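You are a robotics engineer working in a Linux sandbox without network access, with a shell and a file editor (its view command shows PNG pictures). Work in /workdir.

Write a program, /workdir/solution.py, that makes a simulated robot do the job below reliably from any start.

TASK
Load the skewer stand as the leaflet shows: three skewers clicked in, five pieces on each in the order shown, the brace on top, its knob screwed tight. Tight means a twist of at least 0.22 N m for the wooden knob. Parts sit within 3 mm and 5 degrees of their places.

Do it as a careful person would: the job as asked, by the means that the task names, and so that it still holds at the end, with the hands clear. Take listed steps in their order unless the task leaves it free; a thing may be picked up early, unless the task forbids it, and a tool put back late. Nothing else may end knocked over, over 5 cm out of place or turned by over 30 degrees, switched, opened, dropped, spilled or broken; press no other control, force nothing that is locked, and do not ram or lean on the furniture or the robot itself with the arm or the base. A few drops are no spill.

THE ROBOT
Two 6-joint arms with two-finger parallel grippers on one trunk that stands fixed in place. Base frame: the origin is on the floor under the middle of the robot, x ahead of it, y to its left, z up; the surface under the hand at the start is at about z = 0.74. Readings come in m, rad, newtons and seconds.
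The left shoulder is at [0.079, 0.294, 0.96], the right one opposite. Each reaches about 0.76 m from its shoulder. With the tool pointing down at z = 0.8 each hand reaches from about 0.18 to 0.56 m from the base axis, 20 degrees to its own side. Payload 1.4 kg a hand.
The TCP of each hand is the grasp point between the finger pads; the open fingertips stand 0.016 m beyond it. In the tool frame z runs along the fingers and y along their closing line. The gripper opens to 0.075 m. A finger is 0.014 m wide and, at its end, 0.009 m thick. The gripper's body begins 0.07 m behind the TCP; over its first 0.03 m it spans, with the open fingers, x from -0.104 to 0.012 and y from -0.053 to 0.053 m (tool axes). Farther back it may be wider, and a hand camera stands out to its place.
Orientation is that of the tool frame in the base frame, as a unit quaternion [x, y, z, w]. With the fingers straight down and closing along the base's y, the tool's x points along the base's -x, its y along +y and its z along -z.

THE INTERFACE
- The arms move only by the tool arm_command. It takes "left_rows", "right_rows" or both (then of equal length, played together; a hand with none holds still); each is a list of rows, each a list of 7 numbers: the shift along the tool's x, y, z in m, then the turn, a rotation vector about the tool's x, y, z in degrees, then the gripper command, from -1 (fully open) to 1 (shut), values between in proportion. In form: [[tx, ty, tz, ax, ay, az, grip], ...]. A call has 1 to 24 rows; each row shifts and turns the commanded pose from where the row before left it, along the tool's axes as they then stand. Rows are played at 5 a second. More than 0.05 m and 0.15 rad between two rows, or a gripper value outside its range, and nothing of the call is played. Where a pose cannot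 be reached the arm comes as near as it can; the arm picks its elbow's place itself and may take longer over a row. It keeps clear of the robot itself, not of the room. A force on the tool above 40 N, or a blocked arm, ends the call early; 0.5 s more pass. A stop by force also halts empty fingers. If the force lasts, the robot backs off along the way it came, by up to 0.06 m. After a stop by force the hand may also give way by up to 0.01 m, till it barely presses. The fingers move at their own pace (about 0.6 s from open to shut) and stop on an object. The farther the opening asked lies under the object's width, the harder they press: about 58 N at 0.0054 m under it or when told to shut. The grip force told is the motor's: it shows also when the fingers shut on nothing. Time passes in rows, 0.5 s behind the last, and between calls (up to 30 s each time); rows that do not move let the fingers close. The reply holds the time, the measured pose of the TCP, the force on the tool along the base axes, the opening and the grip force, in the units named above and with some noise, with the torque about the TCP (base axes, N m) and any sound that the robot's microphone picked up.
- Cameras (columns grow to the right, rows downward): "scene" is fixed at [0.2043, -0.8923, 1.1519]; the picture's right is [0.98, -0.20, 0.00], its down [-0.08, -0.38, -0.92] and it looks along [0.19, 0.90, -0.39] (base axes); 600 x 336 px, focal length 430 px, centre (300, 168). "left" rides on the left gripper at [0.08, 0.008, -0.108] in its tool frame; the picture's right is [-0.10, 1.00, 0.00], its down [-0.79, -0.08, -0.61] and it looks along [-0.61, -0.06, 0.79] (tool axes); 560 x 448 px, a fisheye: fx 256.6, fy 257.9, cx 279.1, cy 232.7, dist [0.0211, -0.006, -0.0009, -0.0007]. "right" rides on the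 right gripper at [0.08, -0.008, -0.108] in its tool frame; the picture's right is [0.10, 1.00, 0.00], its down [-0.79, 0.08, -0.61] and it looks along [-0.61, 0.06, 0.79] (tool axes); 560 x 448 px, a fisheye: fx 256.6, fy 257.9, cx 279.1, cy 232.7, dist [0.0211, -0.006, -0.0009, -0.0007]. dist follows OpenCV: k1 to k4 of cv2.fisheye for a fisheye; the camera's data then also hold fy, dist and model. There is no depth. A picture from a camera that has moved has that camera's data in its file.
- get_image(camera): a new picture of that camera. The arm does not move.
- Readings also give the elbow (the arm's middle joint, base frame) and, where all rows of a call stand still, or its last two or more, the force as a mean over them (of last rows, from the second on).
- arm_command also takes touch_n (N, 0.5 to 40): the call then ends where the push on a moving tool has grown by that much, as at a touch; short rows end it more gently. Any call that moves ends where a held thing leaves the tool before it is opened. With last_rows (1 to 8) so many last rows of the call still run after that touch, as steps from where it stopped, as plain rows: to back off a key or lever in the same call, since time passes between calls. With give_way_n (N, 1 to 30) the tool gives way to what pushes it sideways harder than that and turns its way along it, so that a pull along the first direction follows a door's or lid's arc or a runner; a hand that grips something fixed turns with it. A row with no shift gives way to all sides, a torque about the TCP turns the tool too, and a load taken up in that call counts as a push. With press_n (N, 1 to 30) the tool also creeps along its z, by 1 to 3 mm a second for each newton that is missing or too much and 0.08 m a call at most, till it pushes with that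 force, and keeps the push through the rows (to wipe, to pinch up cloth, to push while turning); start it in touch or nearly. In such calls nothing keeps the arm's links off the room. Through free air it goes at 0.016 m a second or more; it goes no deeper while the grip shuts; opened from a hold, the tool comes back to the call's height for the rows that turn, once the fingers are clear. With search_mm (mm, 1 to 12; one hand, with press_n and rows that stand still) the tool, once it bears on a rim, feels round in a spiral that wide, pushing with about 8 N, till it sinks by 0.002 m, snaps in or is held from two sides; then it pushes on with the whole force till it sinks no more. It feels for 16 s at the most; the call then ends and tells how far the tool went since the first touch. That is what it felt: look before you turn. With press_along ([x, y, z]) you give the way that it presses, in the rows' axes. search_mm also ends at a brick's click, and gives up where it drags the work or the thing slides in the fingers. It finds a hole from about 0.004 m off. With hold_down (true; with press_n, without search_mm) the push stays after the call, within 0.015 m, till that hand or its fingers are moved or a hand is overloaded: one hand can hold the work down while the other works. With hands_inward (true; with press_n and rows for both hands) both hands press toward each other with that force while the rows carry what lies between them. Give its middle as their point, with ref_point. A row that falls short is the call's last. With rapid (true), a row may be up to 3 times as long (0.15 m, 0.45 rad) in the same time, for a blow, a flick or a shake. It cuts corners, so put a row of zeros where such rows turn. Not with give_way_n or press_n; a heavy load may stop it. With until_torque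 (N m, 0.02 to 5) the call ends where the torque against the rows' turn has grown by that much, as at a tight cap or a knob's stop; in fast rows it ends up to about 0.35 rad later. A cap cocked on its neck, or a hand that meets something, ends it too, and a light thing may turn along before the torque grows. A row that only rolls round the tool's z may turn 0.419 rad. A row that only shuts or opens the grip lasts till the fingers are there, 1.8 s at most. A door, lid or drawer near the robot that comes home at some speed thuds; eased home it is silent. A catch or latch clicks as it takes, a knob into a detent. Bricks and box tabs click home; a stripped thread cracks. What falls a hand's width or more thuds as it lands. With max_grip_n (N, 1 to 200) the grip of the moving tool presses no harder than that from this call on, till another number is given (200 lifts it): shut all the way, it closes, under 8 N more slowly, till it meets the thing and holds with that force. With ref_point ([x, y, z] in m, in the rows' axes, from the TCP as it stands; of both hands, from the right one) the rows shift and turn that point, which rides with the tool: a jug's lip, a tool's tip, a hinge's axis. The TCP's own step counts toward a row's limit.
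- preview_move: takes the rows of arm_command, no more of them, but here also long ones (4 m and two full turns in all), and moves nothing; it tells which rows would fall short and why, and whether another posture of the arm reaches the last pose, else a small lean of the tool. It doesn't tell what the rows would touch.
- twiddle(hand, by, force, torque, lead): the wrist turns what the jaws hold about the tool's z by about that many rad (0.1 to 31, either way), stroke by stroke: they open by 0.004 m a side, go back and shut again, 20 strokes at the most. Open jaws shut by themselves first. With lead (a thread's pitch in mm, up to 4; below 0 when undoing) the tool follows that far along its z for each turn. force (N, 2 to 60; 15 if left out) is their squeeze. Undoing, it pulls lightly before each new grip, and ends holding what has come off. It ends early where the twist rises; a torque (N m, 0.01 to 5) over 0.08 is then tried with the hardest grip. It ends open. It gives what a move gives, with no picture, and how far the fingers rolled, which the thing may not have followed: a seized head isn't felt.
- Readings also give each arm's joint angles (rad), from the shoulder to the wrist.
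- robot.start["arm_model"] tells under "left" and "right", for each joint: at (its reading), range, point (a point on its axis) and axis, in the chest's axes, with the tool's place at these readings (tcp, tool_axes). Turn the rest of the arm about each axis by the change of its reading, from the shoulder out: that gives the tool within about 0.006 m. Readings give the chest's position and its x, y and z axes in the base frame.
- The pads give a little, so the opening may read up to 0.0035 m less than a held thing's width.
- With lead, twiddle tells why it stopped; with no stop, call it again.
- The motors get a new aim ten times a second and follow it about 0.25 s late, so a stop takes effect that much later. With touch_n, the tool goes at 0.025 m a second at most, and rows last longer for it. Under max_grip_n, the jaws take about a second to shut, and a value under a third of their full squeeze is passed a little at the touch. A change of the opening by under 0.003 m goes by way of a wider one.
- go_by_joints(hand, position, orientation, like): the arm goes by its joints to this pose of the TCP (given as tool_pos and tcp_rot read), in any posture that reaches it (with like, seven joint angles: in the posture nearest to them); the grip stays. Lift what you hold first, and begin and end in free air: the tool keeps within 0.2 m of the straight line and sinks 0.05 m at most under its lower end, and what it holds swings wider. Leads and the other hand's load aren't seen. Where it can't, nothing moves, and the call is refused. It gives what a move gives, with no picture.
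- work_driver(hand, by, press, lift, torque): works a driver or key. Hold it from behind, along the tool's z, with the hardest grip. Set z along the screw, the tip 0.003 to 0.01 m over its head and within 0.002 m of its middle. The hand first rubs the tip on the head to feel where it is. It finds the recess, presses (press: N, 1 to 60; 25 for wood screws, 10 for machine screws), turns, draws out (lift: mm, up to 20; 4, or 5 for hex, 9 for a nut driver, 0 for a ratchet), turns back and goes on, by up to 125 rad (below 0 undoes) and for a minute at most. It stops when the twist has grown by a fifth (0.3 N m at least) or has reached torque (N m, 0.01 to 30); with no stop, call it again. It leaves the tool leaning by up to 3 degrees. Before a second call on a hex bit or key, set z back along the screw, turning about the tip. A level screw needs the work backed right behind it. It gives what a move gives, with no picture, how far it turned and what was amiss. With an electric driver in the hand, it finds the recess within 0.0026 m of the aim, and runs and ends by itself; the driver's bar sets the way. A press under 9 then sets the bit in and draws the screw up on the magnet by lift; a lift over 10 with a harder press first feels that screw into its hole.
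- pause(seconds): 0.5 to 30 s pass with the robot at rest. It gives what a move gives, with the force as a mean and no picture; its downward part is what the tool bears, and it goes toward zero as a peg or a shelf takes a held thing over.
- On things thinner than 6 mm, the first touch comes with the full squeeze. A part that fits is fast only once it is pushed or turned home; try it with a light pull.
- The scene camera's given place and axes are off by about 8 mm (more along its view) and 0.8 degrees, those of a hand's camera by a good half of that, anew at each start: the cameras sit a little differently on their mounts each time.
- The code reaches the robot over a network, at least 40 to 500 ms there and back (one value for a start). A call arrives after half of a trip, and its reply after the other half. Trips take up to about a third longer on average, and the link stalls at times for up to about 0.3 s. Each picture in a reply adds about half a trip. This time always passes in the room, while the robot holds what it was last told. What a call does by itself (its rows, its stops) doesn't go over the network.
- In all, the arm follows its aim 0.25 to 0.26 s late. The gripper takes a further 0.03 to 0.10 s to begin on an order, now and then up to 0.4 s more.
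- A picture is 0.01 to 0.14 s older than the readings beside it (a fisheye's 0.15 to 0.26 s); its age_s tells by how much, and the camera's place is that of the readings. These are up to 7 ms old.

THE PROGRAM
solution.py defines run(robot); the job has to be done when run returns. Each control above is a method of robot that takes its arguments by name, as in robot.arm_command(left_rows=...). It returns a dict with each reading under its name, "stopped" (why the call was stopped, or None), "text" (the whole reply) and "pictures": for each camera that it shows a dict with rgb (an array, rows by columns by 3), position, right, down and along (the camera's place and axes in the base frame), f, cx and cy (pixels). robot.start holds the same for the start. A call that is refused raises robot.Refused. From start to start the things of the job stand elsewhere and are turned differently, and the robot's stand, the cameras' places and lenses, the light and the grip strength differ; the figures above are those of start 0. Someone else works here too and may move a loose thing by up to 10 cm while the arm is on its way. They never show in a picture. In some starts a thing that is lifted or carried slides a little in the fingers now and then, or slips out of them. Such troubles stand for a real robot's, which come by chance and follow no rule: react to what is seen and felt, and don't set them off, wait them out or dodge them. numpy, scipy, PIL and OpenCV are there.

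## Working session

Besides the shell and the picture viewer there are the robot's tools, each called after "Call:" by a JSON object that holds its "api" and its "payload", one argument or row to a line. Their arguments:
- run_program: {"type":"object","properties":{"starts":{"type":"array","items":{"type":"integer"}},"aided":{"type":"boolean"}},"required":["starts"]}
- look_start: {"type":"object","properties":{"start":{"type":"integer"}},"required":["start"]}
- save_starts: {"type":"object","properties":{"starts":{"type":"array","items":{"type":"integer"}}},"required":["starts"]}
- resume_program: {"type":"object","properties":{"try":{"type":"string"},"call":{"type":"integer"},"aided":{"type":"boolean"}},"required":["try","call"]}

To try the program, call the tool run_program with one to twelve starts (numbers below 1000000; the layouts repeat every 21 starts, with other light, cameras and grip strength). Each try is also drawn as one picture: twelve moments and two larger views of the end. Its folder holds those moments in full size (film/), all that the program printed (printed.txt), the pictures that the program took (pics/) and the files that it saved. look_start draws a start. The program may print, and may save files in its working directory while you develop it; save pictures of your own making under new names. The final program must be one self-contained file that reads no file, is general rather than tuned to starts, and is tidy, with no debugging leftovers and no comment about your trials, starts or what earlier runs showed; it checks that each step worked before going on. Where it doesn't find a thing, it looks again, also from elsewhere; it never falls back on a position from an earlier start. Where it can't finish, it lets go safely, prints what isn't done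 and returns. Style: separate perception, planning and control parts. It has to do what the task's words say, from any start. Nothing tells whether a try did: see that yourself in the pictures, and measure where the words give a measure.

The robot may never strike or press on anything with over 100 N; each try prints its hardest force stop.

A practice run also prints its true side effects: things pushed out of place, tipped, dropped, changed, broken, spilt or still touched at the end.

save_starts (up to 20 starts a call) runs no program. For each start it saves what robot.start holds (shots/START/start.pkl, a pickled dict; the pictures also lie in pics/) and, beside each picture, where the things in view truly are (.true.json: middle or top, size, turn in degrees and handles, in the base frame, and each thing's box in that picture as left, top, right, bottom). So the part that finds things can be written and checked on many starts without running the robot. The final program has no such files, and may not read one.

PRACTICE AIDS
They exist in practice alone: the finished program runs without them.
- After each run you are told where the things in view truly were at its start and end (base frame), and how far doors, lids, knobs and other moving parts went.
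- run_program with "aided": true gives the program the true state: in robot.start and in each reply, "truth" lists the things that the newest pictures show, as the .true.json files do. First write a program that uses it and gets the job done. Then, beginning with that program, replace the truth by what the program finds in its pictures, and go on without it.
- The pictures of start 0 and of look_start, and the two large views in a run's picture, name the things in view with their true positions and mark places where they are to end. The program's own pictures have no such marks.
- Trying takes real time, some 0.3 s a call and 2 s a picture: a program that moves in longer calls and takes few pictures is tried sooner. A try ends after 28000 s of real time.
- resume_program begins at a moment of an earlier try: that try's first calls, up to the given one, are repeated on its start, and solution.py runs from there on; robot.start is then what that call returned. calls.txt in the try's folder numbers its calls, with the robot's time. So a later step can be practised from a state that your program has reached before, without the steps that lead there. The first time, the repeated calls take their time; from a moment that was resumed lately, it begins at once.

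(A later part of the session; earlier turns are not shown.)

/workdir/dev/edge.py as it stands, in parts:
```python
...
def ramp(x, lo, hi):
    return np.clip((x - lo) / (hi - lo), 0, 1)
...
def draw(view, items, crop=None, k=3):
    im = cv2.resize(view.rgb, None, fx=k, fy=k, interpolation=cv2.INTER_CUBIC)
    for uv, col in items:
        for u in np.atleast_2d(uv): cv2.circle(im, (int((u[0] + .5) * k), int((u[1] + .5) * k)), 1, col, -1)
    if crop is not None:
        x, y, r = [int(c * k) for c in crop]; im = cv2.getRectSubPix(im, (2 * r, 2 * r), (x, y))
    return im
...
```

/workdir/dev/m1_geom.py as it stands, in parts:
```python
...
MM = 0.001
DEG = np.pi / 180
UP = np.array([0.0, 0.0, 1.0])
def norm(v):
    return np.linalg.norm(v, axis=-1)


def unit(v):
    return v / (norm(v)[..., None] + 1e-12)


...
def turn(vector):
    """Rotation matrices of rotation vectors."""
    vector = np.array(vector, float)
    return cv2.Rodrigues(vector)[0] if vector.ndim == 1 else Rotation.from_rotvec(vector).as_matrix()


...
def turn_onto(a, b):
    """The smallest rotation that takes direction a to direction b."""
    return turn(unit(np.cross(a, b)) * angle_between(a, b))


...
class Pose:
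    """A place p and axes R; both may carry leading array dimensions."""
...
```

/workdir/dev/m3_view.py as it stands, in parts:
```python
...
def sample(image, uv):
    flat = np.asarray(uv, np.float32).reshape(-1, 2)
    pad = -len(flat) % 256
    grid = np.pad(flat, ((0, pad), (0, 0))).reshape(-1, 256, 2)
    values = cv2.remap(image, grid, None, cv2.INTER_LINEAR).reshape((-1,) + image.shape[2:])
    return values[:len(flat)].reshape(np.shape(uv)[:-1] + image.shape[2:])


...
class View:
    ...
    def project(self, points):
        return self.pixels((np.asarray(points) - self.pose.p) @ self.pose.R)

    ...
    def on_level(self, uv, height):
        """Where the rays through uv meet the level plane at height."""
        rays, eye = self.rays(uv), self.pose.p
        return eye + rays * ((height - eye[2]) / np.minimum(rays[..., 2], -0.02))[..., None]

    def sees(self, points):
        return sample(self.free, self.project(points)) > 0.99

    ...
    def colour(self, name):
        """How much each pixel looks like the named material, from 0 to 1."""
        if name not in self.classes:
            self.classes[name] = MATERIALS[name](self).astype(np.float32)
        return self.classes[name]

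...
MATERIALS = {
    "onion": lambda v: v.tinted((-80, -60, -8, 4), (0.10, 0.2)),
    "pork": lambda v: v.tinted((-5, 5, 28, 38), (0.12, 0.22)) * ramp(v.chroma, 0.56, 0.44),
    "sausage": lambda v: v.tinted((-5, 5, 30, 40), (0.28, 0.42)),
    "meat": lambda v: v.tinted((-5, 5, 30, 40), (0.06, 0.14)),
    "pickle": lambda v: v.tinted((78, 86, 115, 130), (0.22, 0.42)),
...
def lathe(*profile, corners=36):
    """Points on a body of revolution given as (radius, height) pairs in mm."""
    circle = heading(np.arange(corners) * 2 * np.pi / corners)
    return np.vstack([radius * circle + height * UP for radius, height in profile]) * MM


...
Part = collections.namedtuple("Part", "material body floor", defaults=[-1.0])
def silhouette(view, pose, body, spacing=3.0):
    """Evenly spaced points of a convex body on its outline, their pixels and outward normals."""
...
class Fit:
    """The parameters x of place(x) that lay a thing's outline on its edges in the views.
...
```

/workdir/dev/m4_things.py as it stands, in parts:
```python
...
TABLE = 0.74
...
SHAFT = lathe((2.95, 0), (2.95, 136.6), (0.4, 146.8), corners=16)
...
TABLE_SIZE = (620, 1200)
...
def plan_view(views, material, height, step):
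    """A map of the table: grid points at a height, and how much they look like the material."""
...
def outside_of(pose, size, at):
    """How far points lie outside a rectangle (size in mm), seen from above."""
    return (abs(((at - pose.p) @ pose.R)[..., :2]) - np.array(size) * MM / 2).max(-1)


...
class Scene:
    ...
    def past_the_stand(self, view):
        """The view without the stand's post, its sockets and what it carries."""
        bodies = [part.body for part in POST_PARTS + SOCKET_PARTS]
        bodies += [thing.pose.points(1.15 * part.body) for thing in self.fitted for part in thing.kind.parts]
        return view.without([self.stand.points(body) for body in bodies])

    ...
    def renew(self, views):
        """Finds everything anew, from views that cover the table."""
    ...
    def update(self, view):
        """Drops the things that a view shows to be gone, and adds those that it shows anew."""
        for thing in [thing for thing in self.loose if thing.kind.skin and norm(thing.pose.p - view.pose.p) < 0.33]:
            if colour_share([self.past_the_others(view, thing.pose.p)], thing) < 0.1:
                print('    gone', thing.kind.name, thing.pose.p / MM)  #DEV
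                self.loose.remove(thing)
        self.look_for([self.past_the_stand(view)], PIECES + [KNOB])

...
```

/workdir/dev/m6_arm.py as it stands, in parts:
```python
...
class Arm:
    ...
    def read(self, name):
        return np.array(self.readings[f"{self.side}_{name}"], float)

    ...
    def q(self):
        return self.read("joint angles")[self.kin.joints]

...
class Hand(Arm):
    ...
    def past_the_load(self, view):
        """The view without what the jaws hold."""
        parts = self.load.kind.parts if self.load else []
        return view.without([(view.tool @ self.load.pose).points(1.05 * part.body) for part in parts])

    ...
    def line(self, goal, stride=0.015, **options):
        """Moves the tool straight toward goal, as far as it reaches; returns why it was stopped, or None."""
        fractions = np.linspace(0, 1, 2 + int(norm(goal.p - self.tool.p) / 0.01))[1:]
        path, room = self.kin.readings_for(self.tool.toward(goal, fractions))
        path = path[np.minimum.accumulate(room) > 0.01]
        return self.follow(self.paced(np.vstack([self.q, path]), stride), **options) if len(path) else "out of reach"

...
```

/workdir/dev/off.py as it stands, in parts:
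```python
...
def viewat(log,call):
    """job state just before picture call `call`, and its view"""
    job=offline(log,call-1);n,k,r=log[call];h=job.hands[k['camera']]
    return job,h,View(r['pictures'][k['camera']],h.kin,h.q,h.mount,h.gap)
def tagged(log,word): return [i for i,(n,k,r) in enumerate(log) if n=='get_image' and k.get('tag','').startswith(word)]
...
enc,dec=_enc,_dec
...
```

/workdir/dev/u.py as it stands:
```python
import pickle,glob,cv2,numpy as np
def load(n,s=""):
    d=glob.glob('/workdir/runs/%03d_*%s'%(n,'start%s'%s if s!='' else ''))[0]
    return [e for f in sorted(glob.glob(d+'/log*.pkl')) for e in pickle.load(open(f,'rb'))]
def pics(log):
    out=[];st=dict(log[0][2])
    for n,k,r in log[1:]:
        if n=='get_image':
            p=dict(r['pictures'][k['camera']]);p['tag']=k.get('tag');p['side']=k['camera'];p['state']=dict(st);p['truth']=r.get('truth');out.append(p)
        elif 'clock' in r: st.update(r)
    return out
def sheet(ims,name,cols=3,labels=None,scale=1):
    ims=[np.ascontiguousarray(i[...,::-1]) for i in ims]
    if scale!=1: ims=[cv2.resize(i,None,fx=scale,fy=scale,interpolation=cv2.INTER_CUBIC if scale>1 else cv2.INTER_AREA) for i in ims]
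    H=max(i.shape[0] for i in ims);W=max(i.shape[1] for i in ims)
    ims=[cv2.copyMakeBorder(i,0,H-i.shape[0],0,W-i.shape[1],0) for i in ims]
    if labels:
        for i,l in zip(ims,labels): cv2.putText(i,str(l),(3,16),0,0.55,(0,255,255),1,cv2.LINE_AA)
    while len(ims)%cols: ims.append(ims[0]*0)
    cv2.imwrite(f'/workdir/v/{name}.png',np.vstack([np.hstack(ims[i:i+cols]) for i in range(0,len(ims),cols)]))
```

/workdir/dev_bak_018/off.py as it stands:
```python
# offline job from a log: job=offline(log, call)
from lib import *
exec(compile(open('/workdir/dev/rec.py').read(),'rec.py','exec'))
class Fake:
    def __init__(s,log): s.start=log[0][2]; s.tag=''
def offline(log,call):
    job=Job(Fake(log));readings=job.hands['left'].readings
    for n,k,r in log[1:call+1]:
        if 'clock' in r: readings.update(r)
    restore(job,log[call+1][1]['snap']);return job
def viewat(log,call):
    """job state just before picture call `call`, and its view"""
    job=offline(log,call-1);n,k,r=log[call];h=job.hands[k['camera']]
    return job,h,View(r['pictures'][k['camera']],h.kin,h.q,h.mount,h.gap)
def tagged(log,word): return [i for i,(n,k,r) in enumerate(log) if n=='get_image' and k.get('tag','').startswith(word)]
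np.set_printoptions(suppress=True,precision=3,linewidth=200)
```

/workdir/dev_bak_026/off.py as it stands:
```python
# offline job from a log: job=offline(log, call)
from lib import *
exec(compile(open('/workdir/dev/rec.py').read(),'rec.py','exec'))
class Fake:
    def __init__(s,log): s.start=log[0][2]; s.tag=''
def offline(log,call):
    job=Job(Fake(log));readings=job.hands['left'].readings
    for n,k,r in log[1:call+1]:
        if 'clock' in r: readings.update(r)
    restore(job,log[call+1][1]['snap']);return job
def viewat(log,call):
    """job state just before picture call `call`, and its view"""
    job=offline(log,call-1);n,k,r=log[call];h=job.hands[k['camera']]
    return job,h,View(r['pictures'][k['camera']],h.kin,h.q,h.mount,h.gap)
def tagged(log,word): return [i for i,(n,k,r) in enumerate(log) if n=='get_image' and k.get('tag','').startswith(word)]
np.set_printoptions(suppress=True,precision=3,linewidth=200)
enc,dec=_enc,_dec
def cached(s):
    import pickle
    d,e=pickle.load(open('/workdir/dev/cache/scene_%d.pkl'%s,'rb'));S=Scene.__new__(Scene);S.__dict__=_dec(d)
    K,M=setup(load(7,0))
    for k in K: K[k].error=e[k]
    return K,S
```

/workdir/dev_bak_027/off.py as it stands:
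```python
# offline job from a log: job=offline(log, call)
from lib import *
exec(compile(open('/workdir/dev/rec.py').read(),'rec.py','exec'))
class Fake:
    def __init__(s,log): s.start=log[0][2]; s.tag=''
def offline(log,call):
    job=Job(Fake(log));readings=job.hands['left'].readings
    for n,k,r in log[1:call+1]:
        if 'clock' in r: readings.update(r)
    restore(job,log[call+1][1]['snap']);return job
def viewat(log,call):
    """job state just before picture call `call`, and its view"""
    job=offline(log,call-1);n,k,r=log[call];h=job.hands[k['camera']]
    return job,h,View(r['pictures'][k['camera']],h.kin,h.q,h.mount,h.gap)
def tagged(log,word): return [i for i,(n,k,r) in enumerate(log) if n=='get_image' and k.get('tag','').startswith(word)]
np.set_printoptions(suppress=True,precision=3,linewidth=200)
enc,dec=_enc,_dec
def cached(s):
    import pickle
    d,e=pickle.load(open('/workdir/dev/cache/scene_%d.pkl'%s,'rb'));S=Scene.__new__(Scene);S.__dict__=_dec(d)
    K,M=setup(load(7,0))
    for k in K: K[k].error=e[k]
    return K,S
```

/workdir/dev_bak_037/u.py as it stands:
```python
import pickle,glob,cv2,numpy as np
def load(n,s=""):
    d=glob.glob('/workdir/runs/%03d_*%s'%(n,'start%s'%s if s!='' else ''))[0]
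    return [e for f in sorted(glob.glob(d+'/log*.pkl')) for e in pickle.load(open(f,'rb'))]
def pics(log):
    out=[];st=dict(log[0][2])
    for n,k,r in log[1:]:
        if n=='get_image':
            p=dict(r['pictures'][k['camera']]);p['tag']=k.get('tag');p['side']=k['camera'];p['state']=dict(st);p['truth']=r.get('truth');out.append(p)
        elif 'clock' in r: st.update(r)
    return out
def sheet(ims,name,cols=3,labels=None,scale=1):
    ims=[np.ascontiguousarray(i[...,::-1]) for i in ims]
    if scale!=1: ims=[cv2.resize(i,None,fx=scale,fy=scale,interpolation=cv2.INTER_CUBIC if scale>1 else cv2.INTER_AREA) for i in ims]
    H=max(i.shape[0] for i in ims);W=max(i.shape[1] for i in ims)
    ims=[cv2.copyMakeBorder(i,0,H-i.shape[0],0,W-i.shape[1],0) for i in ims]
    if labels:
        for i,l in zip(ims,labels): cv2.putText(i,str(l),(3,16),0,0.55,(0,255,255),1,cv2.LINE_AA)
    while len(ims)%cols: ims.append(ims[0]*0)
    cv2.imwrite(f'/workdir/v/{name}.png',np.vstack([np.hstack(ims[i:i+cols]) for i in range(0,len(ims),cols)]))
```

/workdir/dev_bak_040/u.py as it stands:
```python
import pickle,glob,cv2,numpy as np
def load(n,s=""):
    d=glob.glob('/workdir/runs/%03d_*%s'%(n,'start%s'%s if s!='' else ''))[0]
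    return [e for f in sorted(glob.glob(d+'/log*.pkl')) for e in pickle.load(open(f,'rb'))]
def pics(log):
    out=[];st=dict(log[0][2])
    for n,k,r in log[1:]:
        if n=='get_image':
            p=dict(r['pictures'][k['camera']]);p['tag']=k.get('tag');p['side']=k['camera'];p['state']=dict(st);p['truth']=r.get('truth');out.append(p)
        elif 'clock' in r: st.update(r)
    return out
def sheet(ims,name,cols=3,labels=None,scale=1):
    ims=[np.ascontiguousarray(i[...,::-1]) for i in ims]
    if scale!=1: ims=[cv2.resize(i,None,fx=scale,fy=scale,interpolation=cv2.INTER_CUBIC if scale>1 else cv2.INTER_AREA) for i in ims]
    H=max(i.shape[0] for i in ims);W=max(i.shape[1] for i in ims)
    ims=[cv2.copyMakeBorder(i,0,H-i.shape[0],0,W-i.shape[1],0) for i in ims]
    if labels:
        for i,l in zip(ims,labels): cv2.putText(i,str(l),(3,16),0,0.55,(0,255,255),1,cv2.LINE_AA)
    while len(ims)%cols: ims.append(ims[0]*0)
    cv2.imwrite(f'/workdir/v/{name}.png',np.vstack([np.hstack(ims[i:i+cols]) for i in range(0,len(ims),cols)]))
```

View /workdir/v/a.png

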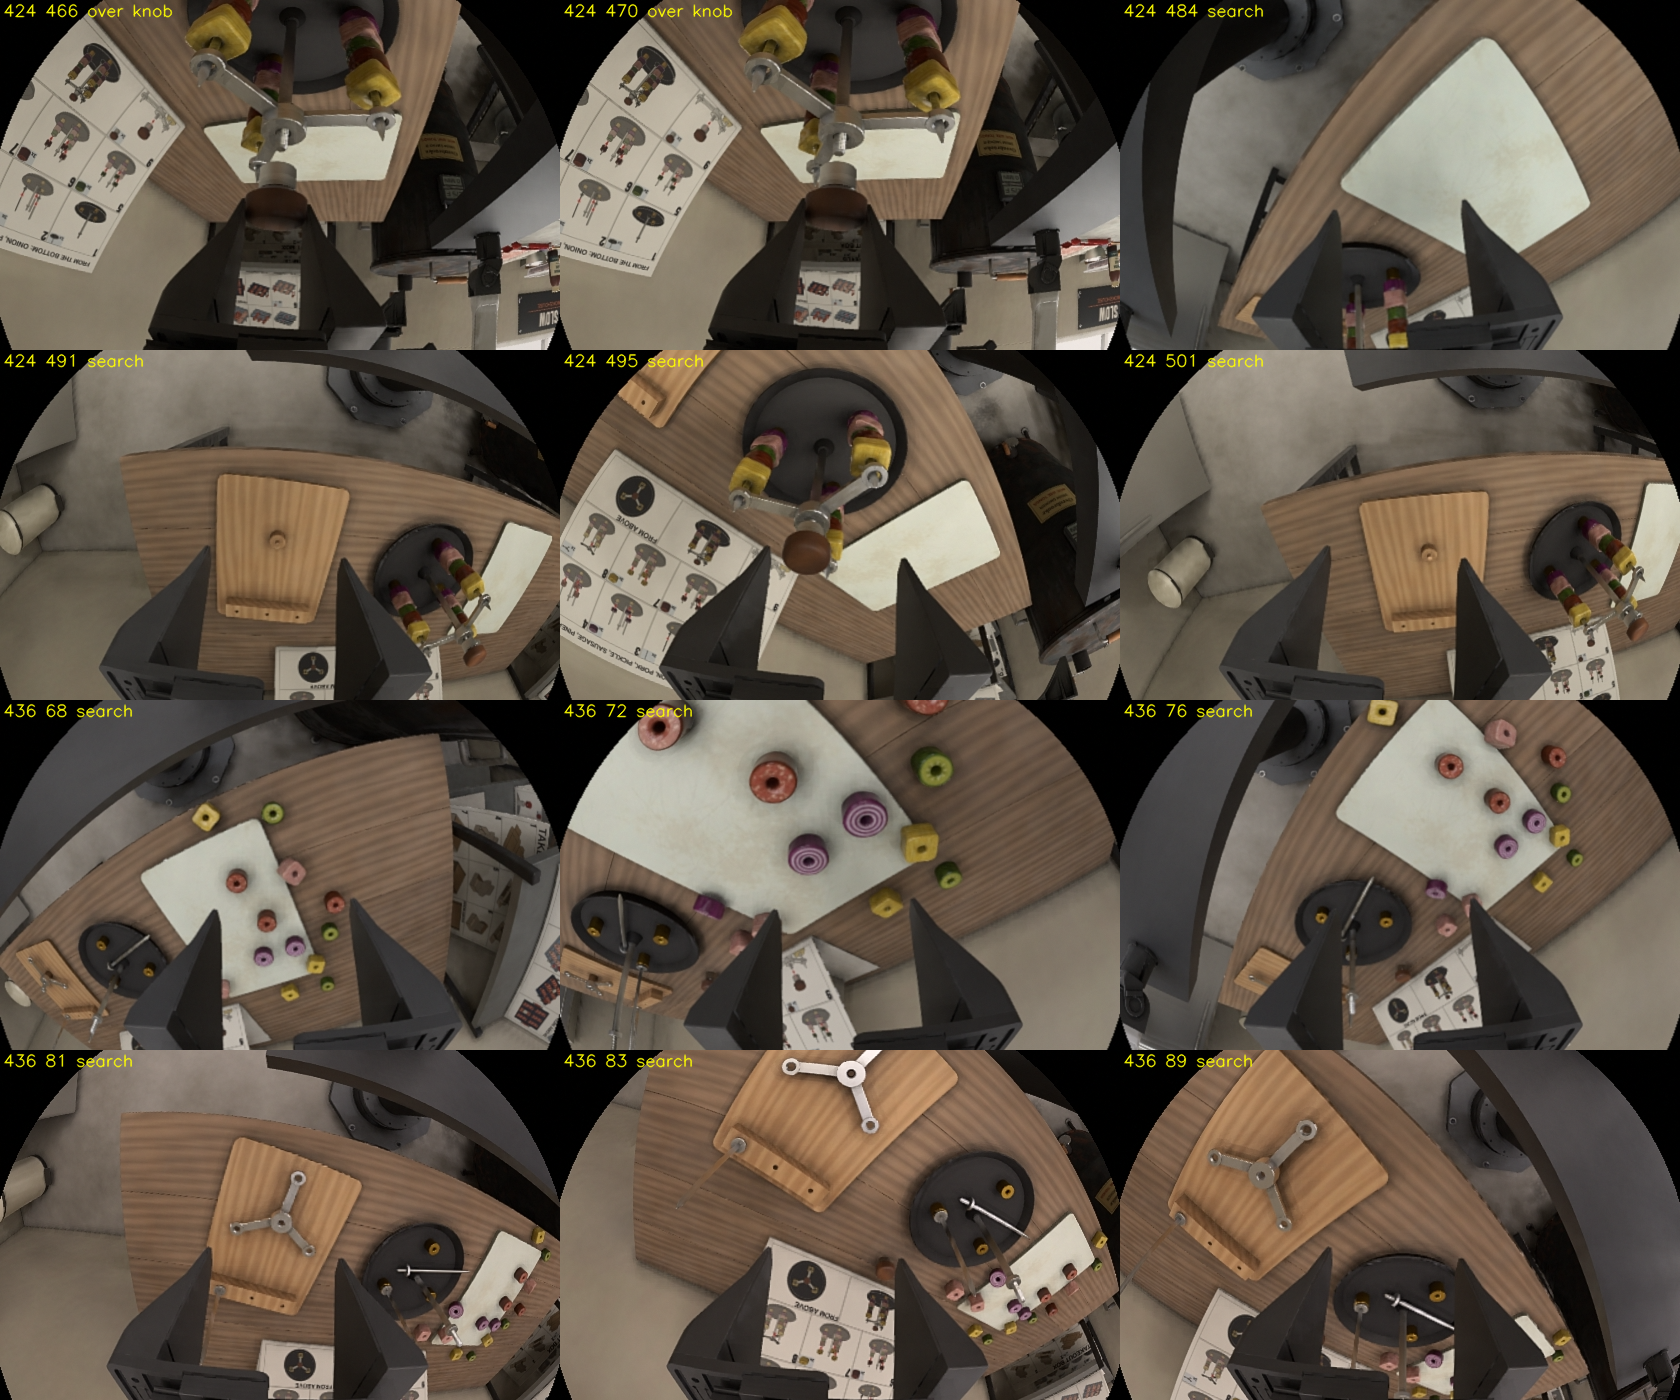

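```bash
cd /workdir
cd dev; cat > _a.py <<'E'
from off import *
from u import *
ims=[];lab=[]
for r,s,calls in ((41,438,(715,719,721,725)),(19,7,(75,77,79,83))):
  log=load(r,s)
  P=[i for i,(n,k,r) in enumerate(log) if n=='get_image']
  for c in calls:
    c=min(i for i in P if i>=c)
    ims.append(log[c][2]['pictures'][log[c][1]['camera']]['rgb'][:350]);lab.append('%d %d %s'%(s,c,log[c][1]['tag']))
log=load(41,436);im=log[83][2]['pictures']['right']['rgb'][110:215,350:518];ims.append(cv2.resize(im,(560,350),interpolation=cv2.INTER_CUBIC));lab.append('zoom')
sheet(ims,'a',3,lab)
E
python _a.py
```

```text
(no output)
```

View /workdir/v/a.png

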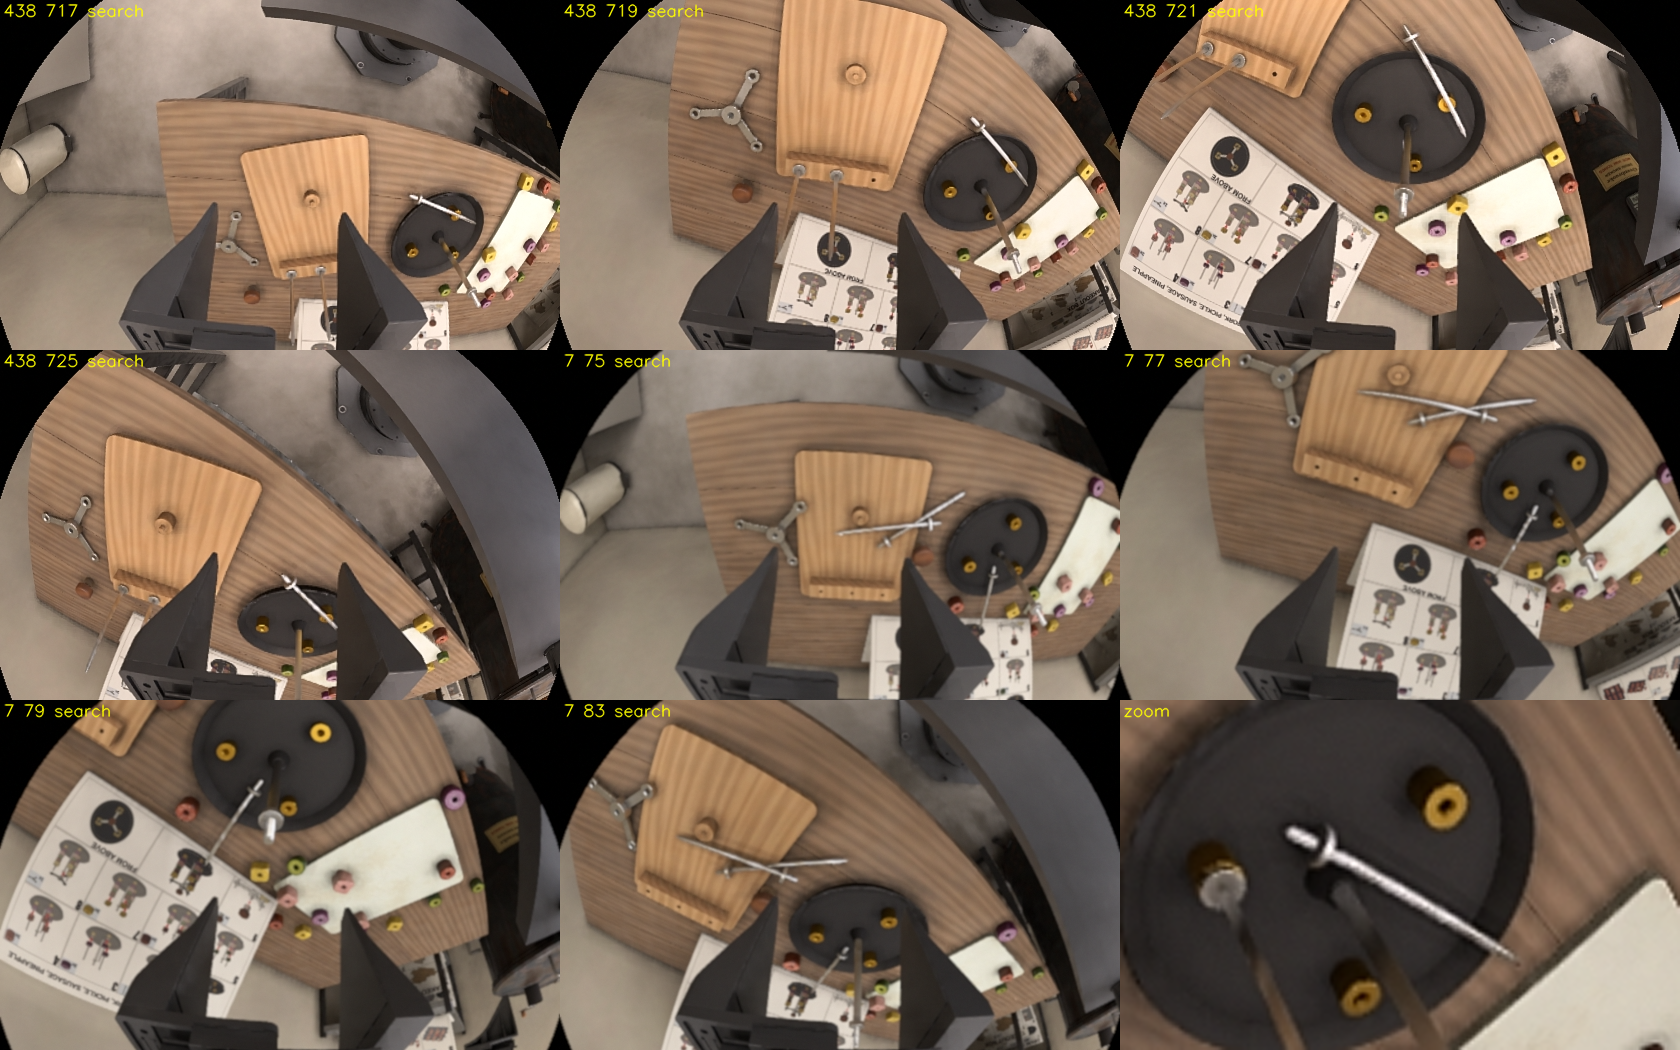

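```bash
cd /workdir/dev; cat t77.py; cat >> off.py <<'E'
def searches(log):
    """lists of picture calls, one for each search"""
    out=[]
    for c in tagged(log,'search'):
        if out and c-out[-1][-1]<8 and not (log[c][1]['camera']=='left' and log[out[-1][-1]][1]['camera']=='right'): out[-1].append(c)
        else: out.append([c])
    return out
def search_views(log,calls):
    V=[]
    for c in calls:
        job,h,v=viewat(log,c);V.append(h.past_the_load(v))
    for v in V: v.kin=job.kins['left' if v.kin.base[1]>0 else 'right']
    return job,V
E
cat > _a.py <<'E'
from off import *
from u import *
ims=[];lab=[]
def streak(v):
    shine=(v.light-1.5*v.chroma).astype(np.float32)
    th=cv2.morphologyEx(shine,cv2.MORPH_TOPHAT,cv2.getStructuringElement(cv2.MORPH_ELLIPSE,(15,15)))
    return ramp(th,0.15,0.4)*ramp(v.chroma,0.25,0.13)*v.free
for r,s,calls in ((41,438,(719,721)),(41,436,(76,83)),(19,7,(77,79))):
  log=load(r,s);print(searches(log))
  for c in calls:
    p=log[c][2]['pictures'][log[c][1]['camera']]
    job,h,v=viewat(log,c)
    ims.append(np.dstack([streak(v)[:350]*255]*3).astype(np.uint8));lab.append('%d %d'%(s,c))
sheet(ims,'a',3,lab)
E
python _a.py
```

```text
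from off import *
import sys
# redo the searches of a run offline
run,s=map(int,sys.argv[1:3]);log=load(run,s);C=tagged(log,'search')
groups=np.split(C,np.flatnonzero(np.diff(C)>12)+1)
groups=[g[i:i+12] for g in groups for i in range(0,len(g),12)] if len(sys.argv)<4 else [[c for c in C if int(sys.argv[3])<=c<=int(sys.argv[4])]]
for g in groups:
    V=[]
    for c in g:
        job,h,v=viewat(log,c);V.append(h.past_the_load(v))
    print(g[0],g[-1],len(g));job.scene.loose=[];job.scene.renew(V)
[[704, 706, 708, 710, 712, 714, 717, 719, 721, 723, 725, 727], [812, 814, 816, 818, 820, 822, 825, 827, 829, 831, 833, 835], [838, 840, 842, 844, 846, 848, 851, 853, 855, 857, 859], [862, 864, 866, 868, 870, 872, 875, 877, 879, 881, 883, 885], [887, 889, 891, 893, 895, 897, 900, 902, 904, 906, 908, 910]]
[[68, 70, 72, 74, 76, 78, 81, 83, 85, 87, 89, 91], [117, 119, 121, 123, 125, 127, 130, 132, 134, 136, 138, 140], [143, 145, 147, 149, 151, 153, 156, 158, 160, 162, 164], [167, 169, 171, 173, 175, 177, 180, 182, 184, 186, 188, 190], [192, 194, 196, 198, 200, 202, 205, 207, 209, 211, 213, 215]]
[[62, 64, 66, 68, 70, 72, 75, 77, 79, 81, 83, 85]]
```

View /workdir/v/a.png

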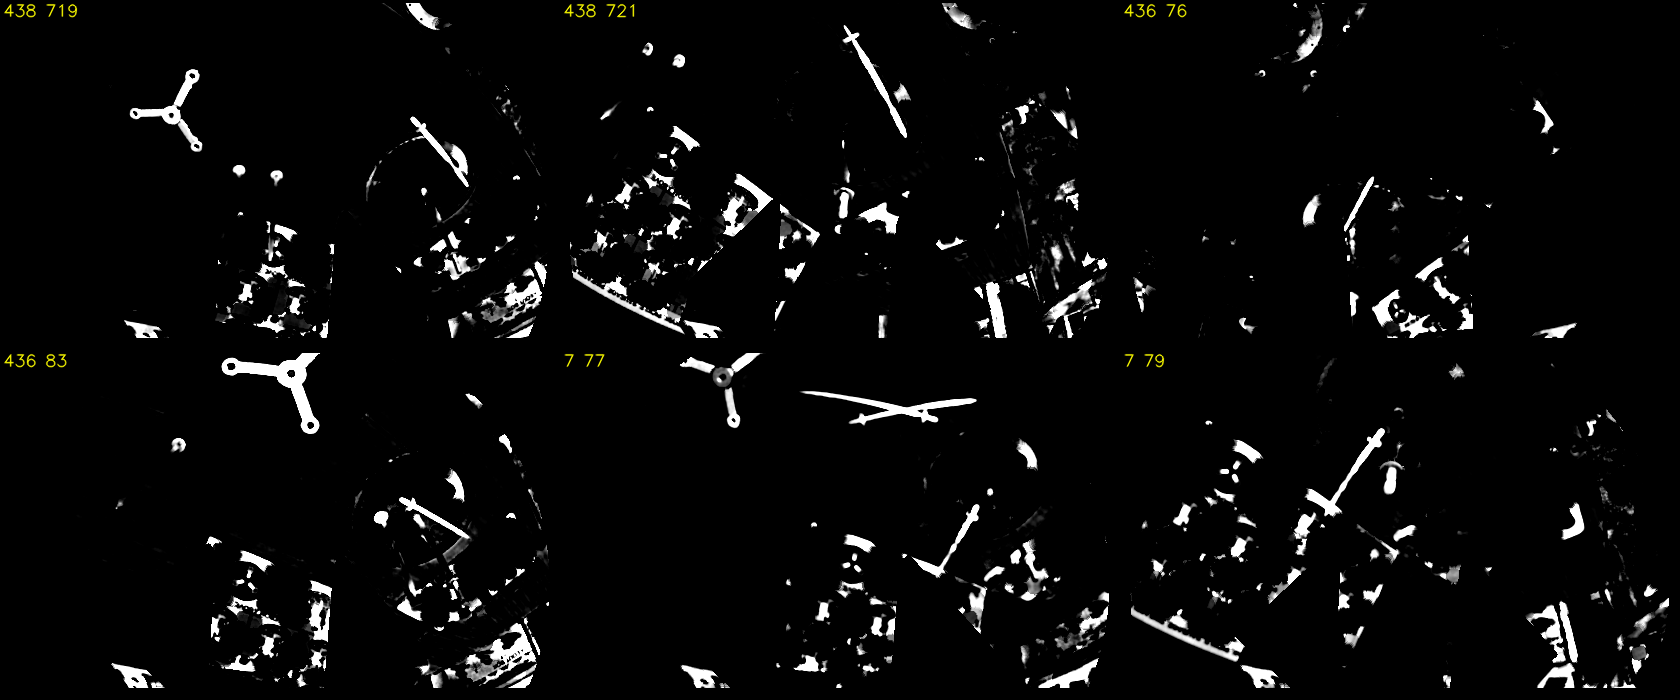

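```bash
cd /workdir/dev; cat > mkcache.py <<'E'
from off import *
import sys
for r,s,idx in eval(sys.argv[1]):
    log=load(r,s);G=searches(log)
    for i in idx:
        job,V=search_views(log,G[i]);S=job.scene
        import io,contextlib
        with contextlib.redirect_stdout(io.StringIO()): S.renew(V)
        pickle.dump(([(v.pose.p,v.pose.R) for v in V],enc(S.__dict__)),open('cache/search_%d_%d_%d.pkl'%(r,s,i),'wb'))
E
cat >> off.py <<'E'
def cached_search(r,s,i,log=None):
    log=log or load(r,s);job,V=search_views(log,searches(log)[i])
    P,d=pickle.load(open('/workdir/dev/cache/search_%d_%d_%d.pkl'%(r,s,i),'rb'));job.scene.__dict__.update(dec(d))
    for v,p in zip(V,P): v.pose=Pose(*p)
    return job,V
E
time python mkcache.py "[(41,436,[0,1,2]),(41,438,[0,1,2]),(19,7,[0]),(41,424,[0,1,2])]"
cat > fallen.py <<'E'
def streak(view):
    """Thin, bright and colourless, as a skewer is that lies."""
    shine = (view.light - 1.5 * view.chroma).astype(np.float32)
    ridge = cv2.morphologyEx(shine, cv2.MORPH_TOPHAT, cv2.getStructuringElement(cv2.MORPH_ELLIPSE, (15, 15)))
    return ramp(ridge, 0.15, 0.4) * ramp(view.chroma, 0.25, 0.13)
MATERIALS["streak"]=streak
SIDE=[Part(None, lathe((9.8,-3.8),(9.8,0))), Part(None, lathe((4,-17),(4,-3.8))), Part(None,SHAFT,3*MM)]

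def share_of(views, material, points):
    """How much each point shows the material in the views that see it."""
    total, count = 0.0, 0.5
    for view in views:
        uv = view.project(points)
        weight = (sample(view.free, uv) > 0.99) * np.minimum(0.3 / norm(points - view.pose.p), 1) ** 4
        total, count = total + weight * sample(view.colour(material), uv), count + weight
    return total / count

def steel_lines(views, table):
    """(score, middle, direction) of the lines in space that show as streaks in all views"""
    heights = TABLE + np.r_[3:42:3, 42:170:8] * MM
    pairs = np.array([pair for pair in itertools.product(heights, heights) if min(pair) < TABLE + 0.06])
    lines = []
    for view in views:
        grid, plan = plan_view([view], "streak", 0.01, 0.002)
        mask = (plan > 0.5) & (outside_of(table, TABLE_SIZE, grid) < 0)
        segments = cv2.HoughLinesP(mask.astype(np.uint8), 1, DEG, 35, minLineLength=35, maxLineGap=4)
        for j, i, l, k in np.reshape([] if segments is None else segments, (-1, 4)):
            ends = view.on_level(view.project(grid[[i, k], [j, l]]), pairs)
            scores = share_of(views, "streak", np.linspace(ends[:, 0], ends[:, 1], 12)).mean(0)
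            a, b = ends[scores.argmax()]
            run = (a + b) / 2 + np.outer(np.arange(-0.15, 0.15, 0.003), unit(b - a))
            shares = np.convolve(share_of(views, "streak", run), np.ones(53) / 53, "same")
            lines.append((shares.max(), run[shares.argmax()], unit(b - a)))
    return sorted(lines, key=lambda line: -line[0])

def fit_rod(views, pose, reaches=(5,3,2)):
    return Fit(views, SIDE, lambda x: pose @ Pose(x[:3], turn([x[3], x[4], 0])), [3*MM,3*MM,8*MM,2*DEG,2*DEG], reaches)
E
cat > _a.py <<'E'
from off import *
exec(open('fallen.py').read())
for r,s,i in ((41,436,0),(41,436,1),(41,438,0),(41,438,1),(19,7,0),(41,424,0)):
    job,V=cached_search(r,s,i);S=job.scene;V=[S.past_the_stand(v) for v in V]
    t=time.time();L=steel_lines(V,S.table);print(r,s,i,len(L),'%.1fs'%(time.time()-t))
    seen=[]
    for sc,m,d in L:
        if any(norm(m-m2)<0.03 and abs(d@d2)>0.98 for m2,d2 in seen): continue
        seen.append((m,d))
        out=[]
        for sg in (1,-1):
            f=fit_rod(V,Pose(m-sg*d*0.063,turn_onto(UP,sg*d)));out.append('%.2f %.2f %s'%(f.agreement,Fit(V,SIDE[:2],lambda x:f.pose@Pose(x*UP),[5*MM]).agreement,(f.x[:3]/MM).round(1)))
        print('  %.2f'%sc,(m/MM).round(),d.round(2),out)
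        if len(seen)>4: break
E
python _a.py
```

```text
41 436 0 248 3.4s
  0.86 [384. -80. 762.] [-0.21  0.98  0.06] ['0.84 0.63 [-0.   0.6  1.4]', '0.72 0.41 [ 0.5 -1.6  1.3]']
  0.54 [ 369. -352.  780.] [ 0.68  0.5  -0.53] ['0.26 0.27 [0.7 0.8 2.3]', '0.24 0.23 [-3.2 -2.  -4.7]']
  0.54 [ 577. -134.  800.] [ 0.55  0.45 -0.7 ] ['0.28 0.27 [ 3.8 -0.2 -1.1]', '0.36 0.37 [ 4.2 -1.7 -0.1]']
  0.49 [ 609. -272.  776.] [ 0.71  0.12 -0.7 ] ['0.26 0.27 [-1.8 -0.8  5.7]', '0.28 0.32 [-6.  -2.1 -2.2]']
  0.49 [ 580. -112.  796.] [-0.46  0.7   0.55] ['0.32 0.33 [ 4.4  5.  -1.7]', '0.29 0.32 [ 1.1 -2.4  2.7]']
41 436 1 301 3.9s
  0.87 [383. -80. 762.] [-0.22  0.98  0.02] ['0.84 0.64 [-0.7  3.   0.9]', '0.71 0.38 [1.  0.6 1.2]']
  0.62 [ 338. -409.  830.] [-0.41  0.47  0.78] ['0.34 0.41 [-0.6  2.9  5.2]', '0.26 0.18 [ 0.6 -0.2  0.9]']
  0.49 [ 584. -283.  801.] [ 0.59  0.29 -0.75] ['0.24 0.18 [-1.4  0.1 -8.7]', '0.34 0.38 [-0.1  1.3  1.4]']
  0.47 [ 659. -126.  810.] [-0.53 -0.18 -0.83] ['0.31 0.32 [-0.5 -0.3 -0.3]', '0.38 0.41 [ 2.6 -0.1  2.6]']
  0.47 [ 610. -114.  761.] [-0.26  0.9   0.34] ['0.36 0.26 [3.6 1.3 3.7]', '0.29 0.21 [ 0.1 -3.5 -1.4]']
41 438 0 320 4.2s
  0.75 [ 393. -109.  774.] [0.13 0.98 0.17] ['0.80 0.61 [1.7 4.  5.3]', '0.66 0.34 [ 0.4 -6.4 -4.4]']
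  0.53 [ 389. -119.  769.] [0.09 0.93 0.36] ['0.55 0.46 [ 3.3 -3.2  3.6]', '0.52 0.24 [ 1.  -4.6 -4.1]']
  0.51 [ 399. -107.  765.] [ 0.2   0.98 -0.07] ['0.70 0.46 [-0.6  4.9  1.9]', '0.56 0.30 [-2.1  4.   2. ]']
  0.48 [638. -76. 790.] [-0.59  0.63  0.5 ] ['0.36 0.37 [-0.3  1.4 -1.4]', '0.30 0.33 [ 0.   0.3 -3.7]']
  0.48 [386. -92. 794.] [ 0.33  0.91 -0.24] ['0.35 0.18 [ 2.  -0.6 -2.9]', '0.36 0.30 [-0.2 -4.9  3.3]']
41 438 1 248 3.5s
  0.77 [ 393. -105.  773.] [0.13 0.98 0.12] ['0.81 0.57 [1.5 4.2 2.3]', '0.67 0.41 [ 2.6 -5.1  0.6]']
  0.56 [ 396. -114.  768.] [ 0.26  0.96 -0.04] ['0.61 0.42 [2.8 2.7 3.7]', '0.58 0.33 [-4.2  2.9  1.7]']
  0.53 [ 461. -459.  802.] [-0.76  0.2   0.62] ['0.32 0.38 [ 0.2 -0.2 -7.1]', '0.22 0.19 [-1.1  0.1 -6.9]']
  0.48 [651. -69. 774.] [-0.52  0.76  0.38] ['0.37 0.33 [-0.7 -0.5  3.2]', '0.33 0.31 [ 3.3 -0.  -0. ]']
  0.43 [ 648. -101.  779.] [ 0.64 -0.43 -0.64] ['0.32 0.31 [ 2.4 -1.2  1. ]', '0.28 0.23 [ 3.5 -0.6  6.7]']
19 7 0 412 5.2s
  0.76 [ 546. -100.  765.] [-0.97 -0.2  -0.1 ] ['0.67 0.41 [-0.   1.1 -0.5]', '0.77 0.70 [1.4 1.  6.3]']
  0.74 [ 413. -329.  760.] [-0.25  0.97  0.06] ['0.60 0.32 [ 0.   1.9 -0.5]', '0.66 0.59 [-0.1  0.5  5.5]']
  0.73 [ 393. -280.  757.] [-0.61  0.78 -0.14] ['0.64 0.47 [-1.2  4.7 -3.1]', '0.58 0.36 [ 0.9 -1.4  3.1]']
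  0.47 [ 586. -246.  799.] [ 0.62  0.37 -0.69] ['0.19 0.13 [ 1.6  1.7 -5.3]', '0.22 0.31 [ 1.3 -3.1 -0.3]']
  0.46 [ 623. -240.  770.] [ 0.63  0.19 -0.75] ['0.20 0.14 [-0.   3.1  0.6]', '0.23 0.29 [-3.3 -1.9 -4.3]']
41 424 0 246 3.4s
  0.48 [ 626. -293.  801.] [ 0.67  0.31 -0.68] ['0.27 0.24 [-1.9 -2.2 -0.5]', '0.38 0.39 [ 3.5 -5.5 -2. ]']
  0.47 [ 628. -128.  801.] [ 0.72  0.14 -0.68] ['0.32 0.34 [-0.  -1.9 -4.6]', '0.40 0.43 [-0.9 -4.4 -7.3]']
  0.45 [ 649. -277.  780.] [ 0.71  0.13 -0.69] ['0.33 0.29 [-1.5 -2.1 10.7]', '0.30 0.27 [ 3.2 -4.1 -6.5]']
  0.43 [ 643. -166.  784.] [ 0.53  0.66 -0.53] ['0.37 0.29 [-2.  -1.1 -1.5]', '0.41 0.44 [0.9 3.4 1.2]']
  0.43 [ 717. -280.  820.] [ 0.8  -0.04 -0.59] ['0.30 0.31 [-2.8  0.6  2.6]', '0.31 0.32 [ 3.6  2.4 -1.9]']
real	1m39.776s
user	1m46.769s
sys	0m0.759s
```

```bash
cd /workdir/dev; cat > _a.py <<'E'
from off import *
from u import *
exec(open('fallen.py').read())
ims=[]
for r,s,i,m,d in ((41,436,0,[384,-80,762],[-.21,.98,.06]),(41,438,0,[393,-109,774],[.13,.98,.17]),(19,7,0,[546,-100,765],[.97,.2,.1])):
    job,V=cached_search(r,s,i);S=job.scene;V=[S.past_the_stand(v) for v in V]
    m=np.array(m)*MM;d=unit(np.array(d));f=fit_rod(V,Pose(m-d*0.063,turn_onto(UP,d)));f=fit_rod(V,f.pose);p=f.pose
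    print(p.p/MM,p.axis,f.agreement)
    near=sorted([v for v in V if v.sees(p.p[None]).all()],key=lambda v:norm(v.pose.p-p.p))[:4]
    for v in near: ims.append(draw(v,[(silhouette(v,p,q.body,2)[1],(0,255,255)) for q in SIDE],(*v.project(p.p),30),6))
    for name,opts in (('collar r',[[Part(None,lathe((x,-3.8),(x,0)))]+SIDE[1:] for x in (9,9.5,10,10.5)]),('collar t',[[Part(None,lathe((9.8,-x),(9.8,0))),Part(None,lathe((4,-17),(4,-x))),SIDE[2]] for x in (2,3,4,5)]),
        ('plug r',[[SIDE[0],Part(None,lathe((x,-17),(x,-3.8))),SIDE[2]] for x in (3,3.5,4,4.5)]),('plug l',[[SIDE[0],Part(None,lathe((4,-x),(4,-3.8))),SIDE[2]] for x in (15,17,19,21,23)])):
        print(name,[round(Fit(near,P[:2],lambda x:p@Pose(x),[MM,MM,3*MM],(3,2)).agreement,2) for P in opts])
sheet(ims,'a',4)
E
python _a.py
```

```text
[ 396.934 -140.13   758.517] [-0.205  0.978  0.041] 0.8450180126165695
collar r [0.63, 0.64, 0.65, 0.64]
collar t [0.61, 0.62, 0.64, 0.63]
plug r [0.78, 0.73, 0.63, 0.58]
plug l [0.61, 0.63, 0.63, 0.58, 0.58]
[ 386.723 -164.3    760.522] [0.149 0.982 0.119] 0.8048769512855587
collar r [0.61, 0.61, 0.63, 0.64]
collar t [0.51, 0.58, 0.63, 0.61]
plug r [0.74, 0.68, 0.62, 0.59]
plug l [0.61, 0.62, 0.59, 0.6, 0.55]
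[ 491.218 -110.108  757.859] [0.971 0.205 0.121] 0.7615506674121343
collar r [0.63, 0.63, 0.63, 0.63]
collar t [0.63, 0.62, 0.63, 0.63]
plug r [0.71, 0.67, 0.62, 0.56]
plug l [0.62, 0.62, 0.64, 0.58, 0.54]
```

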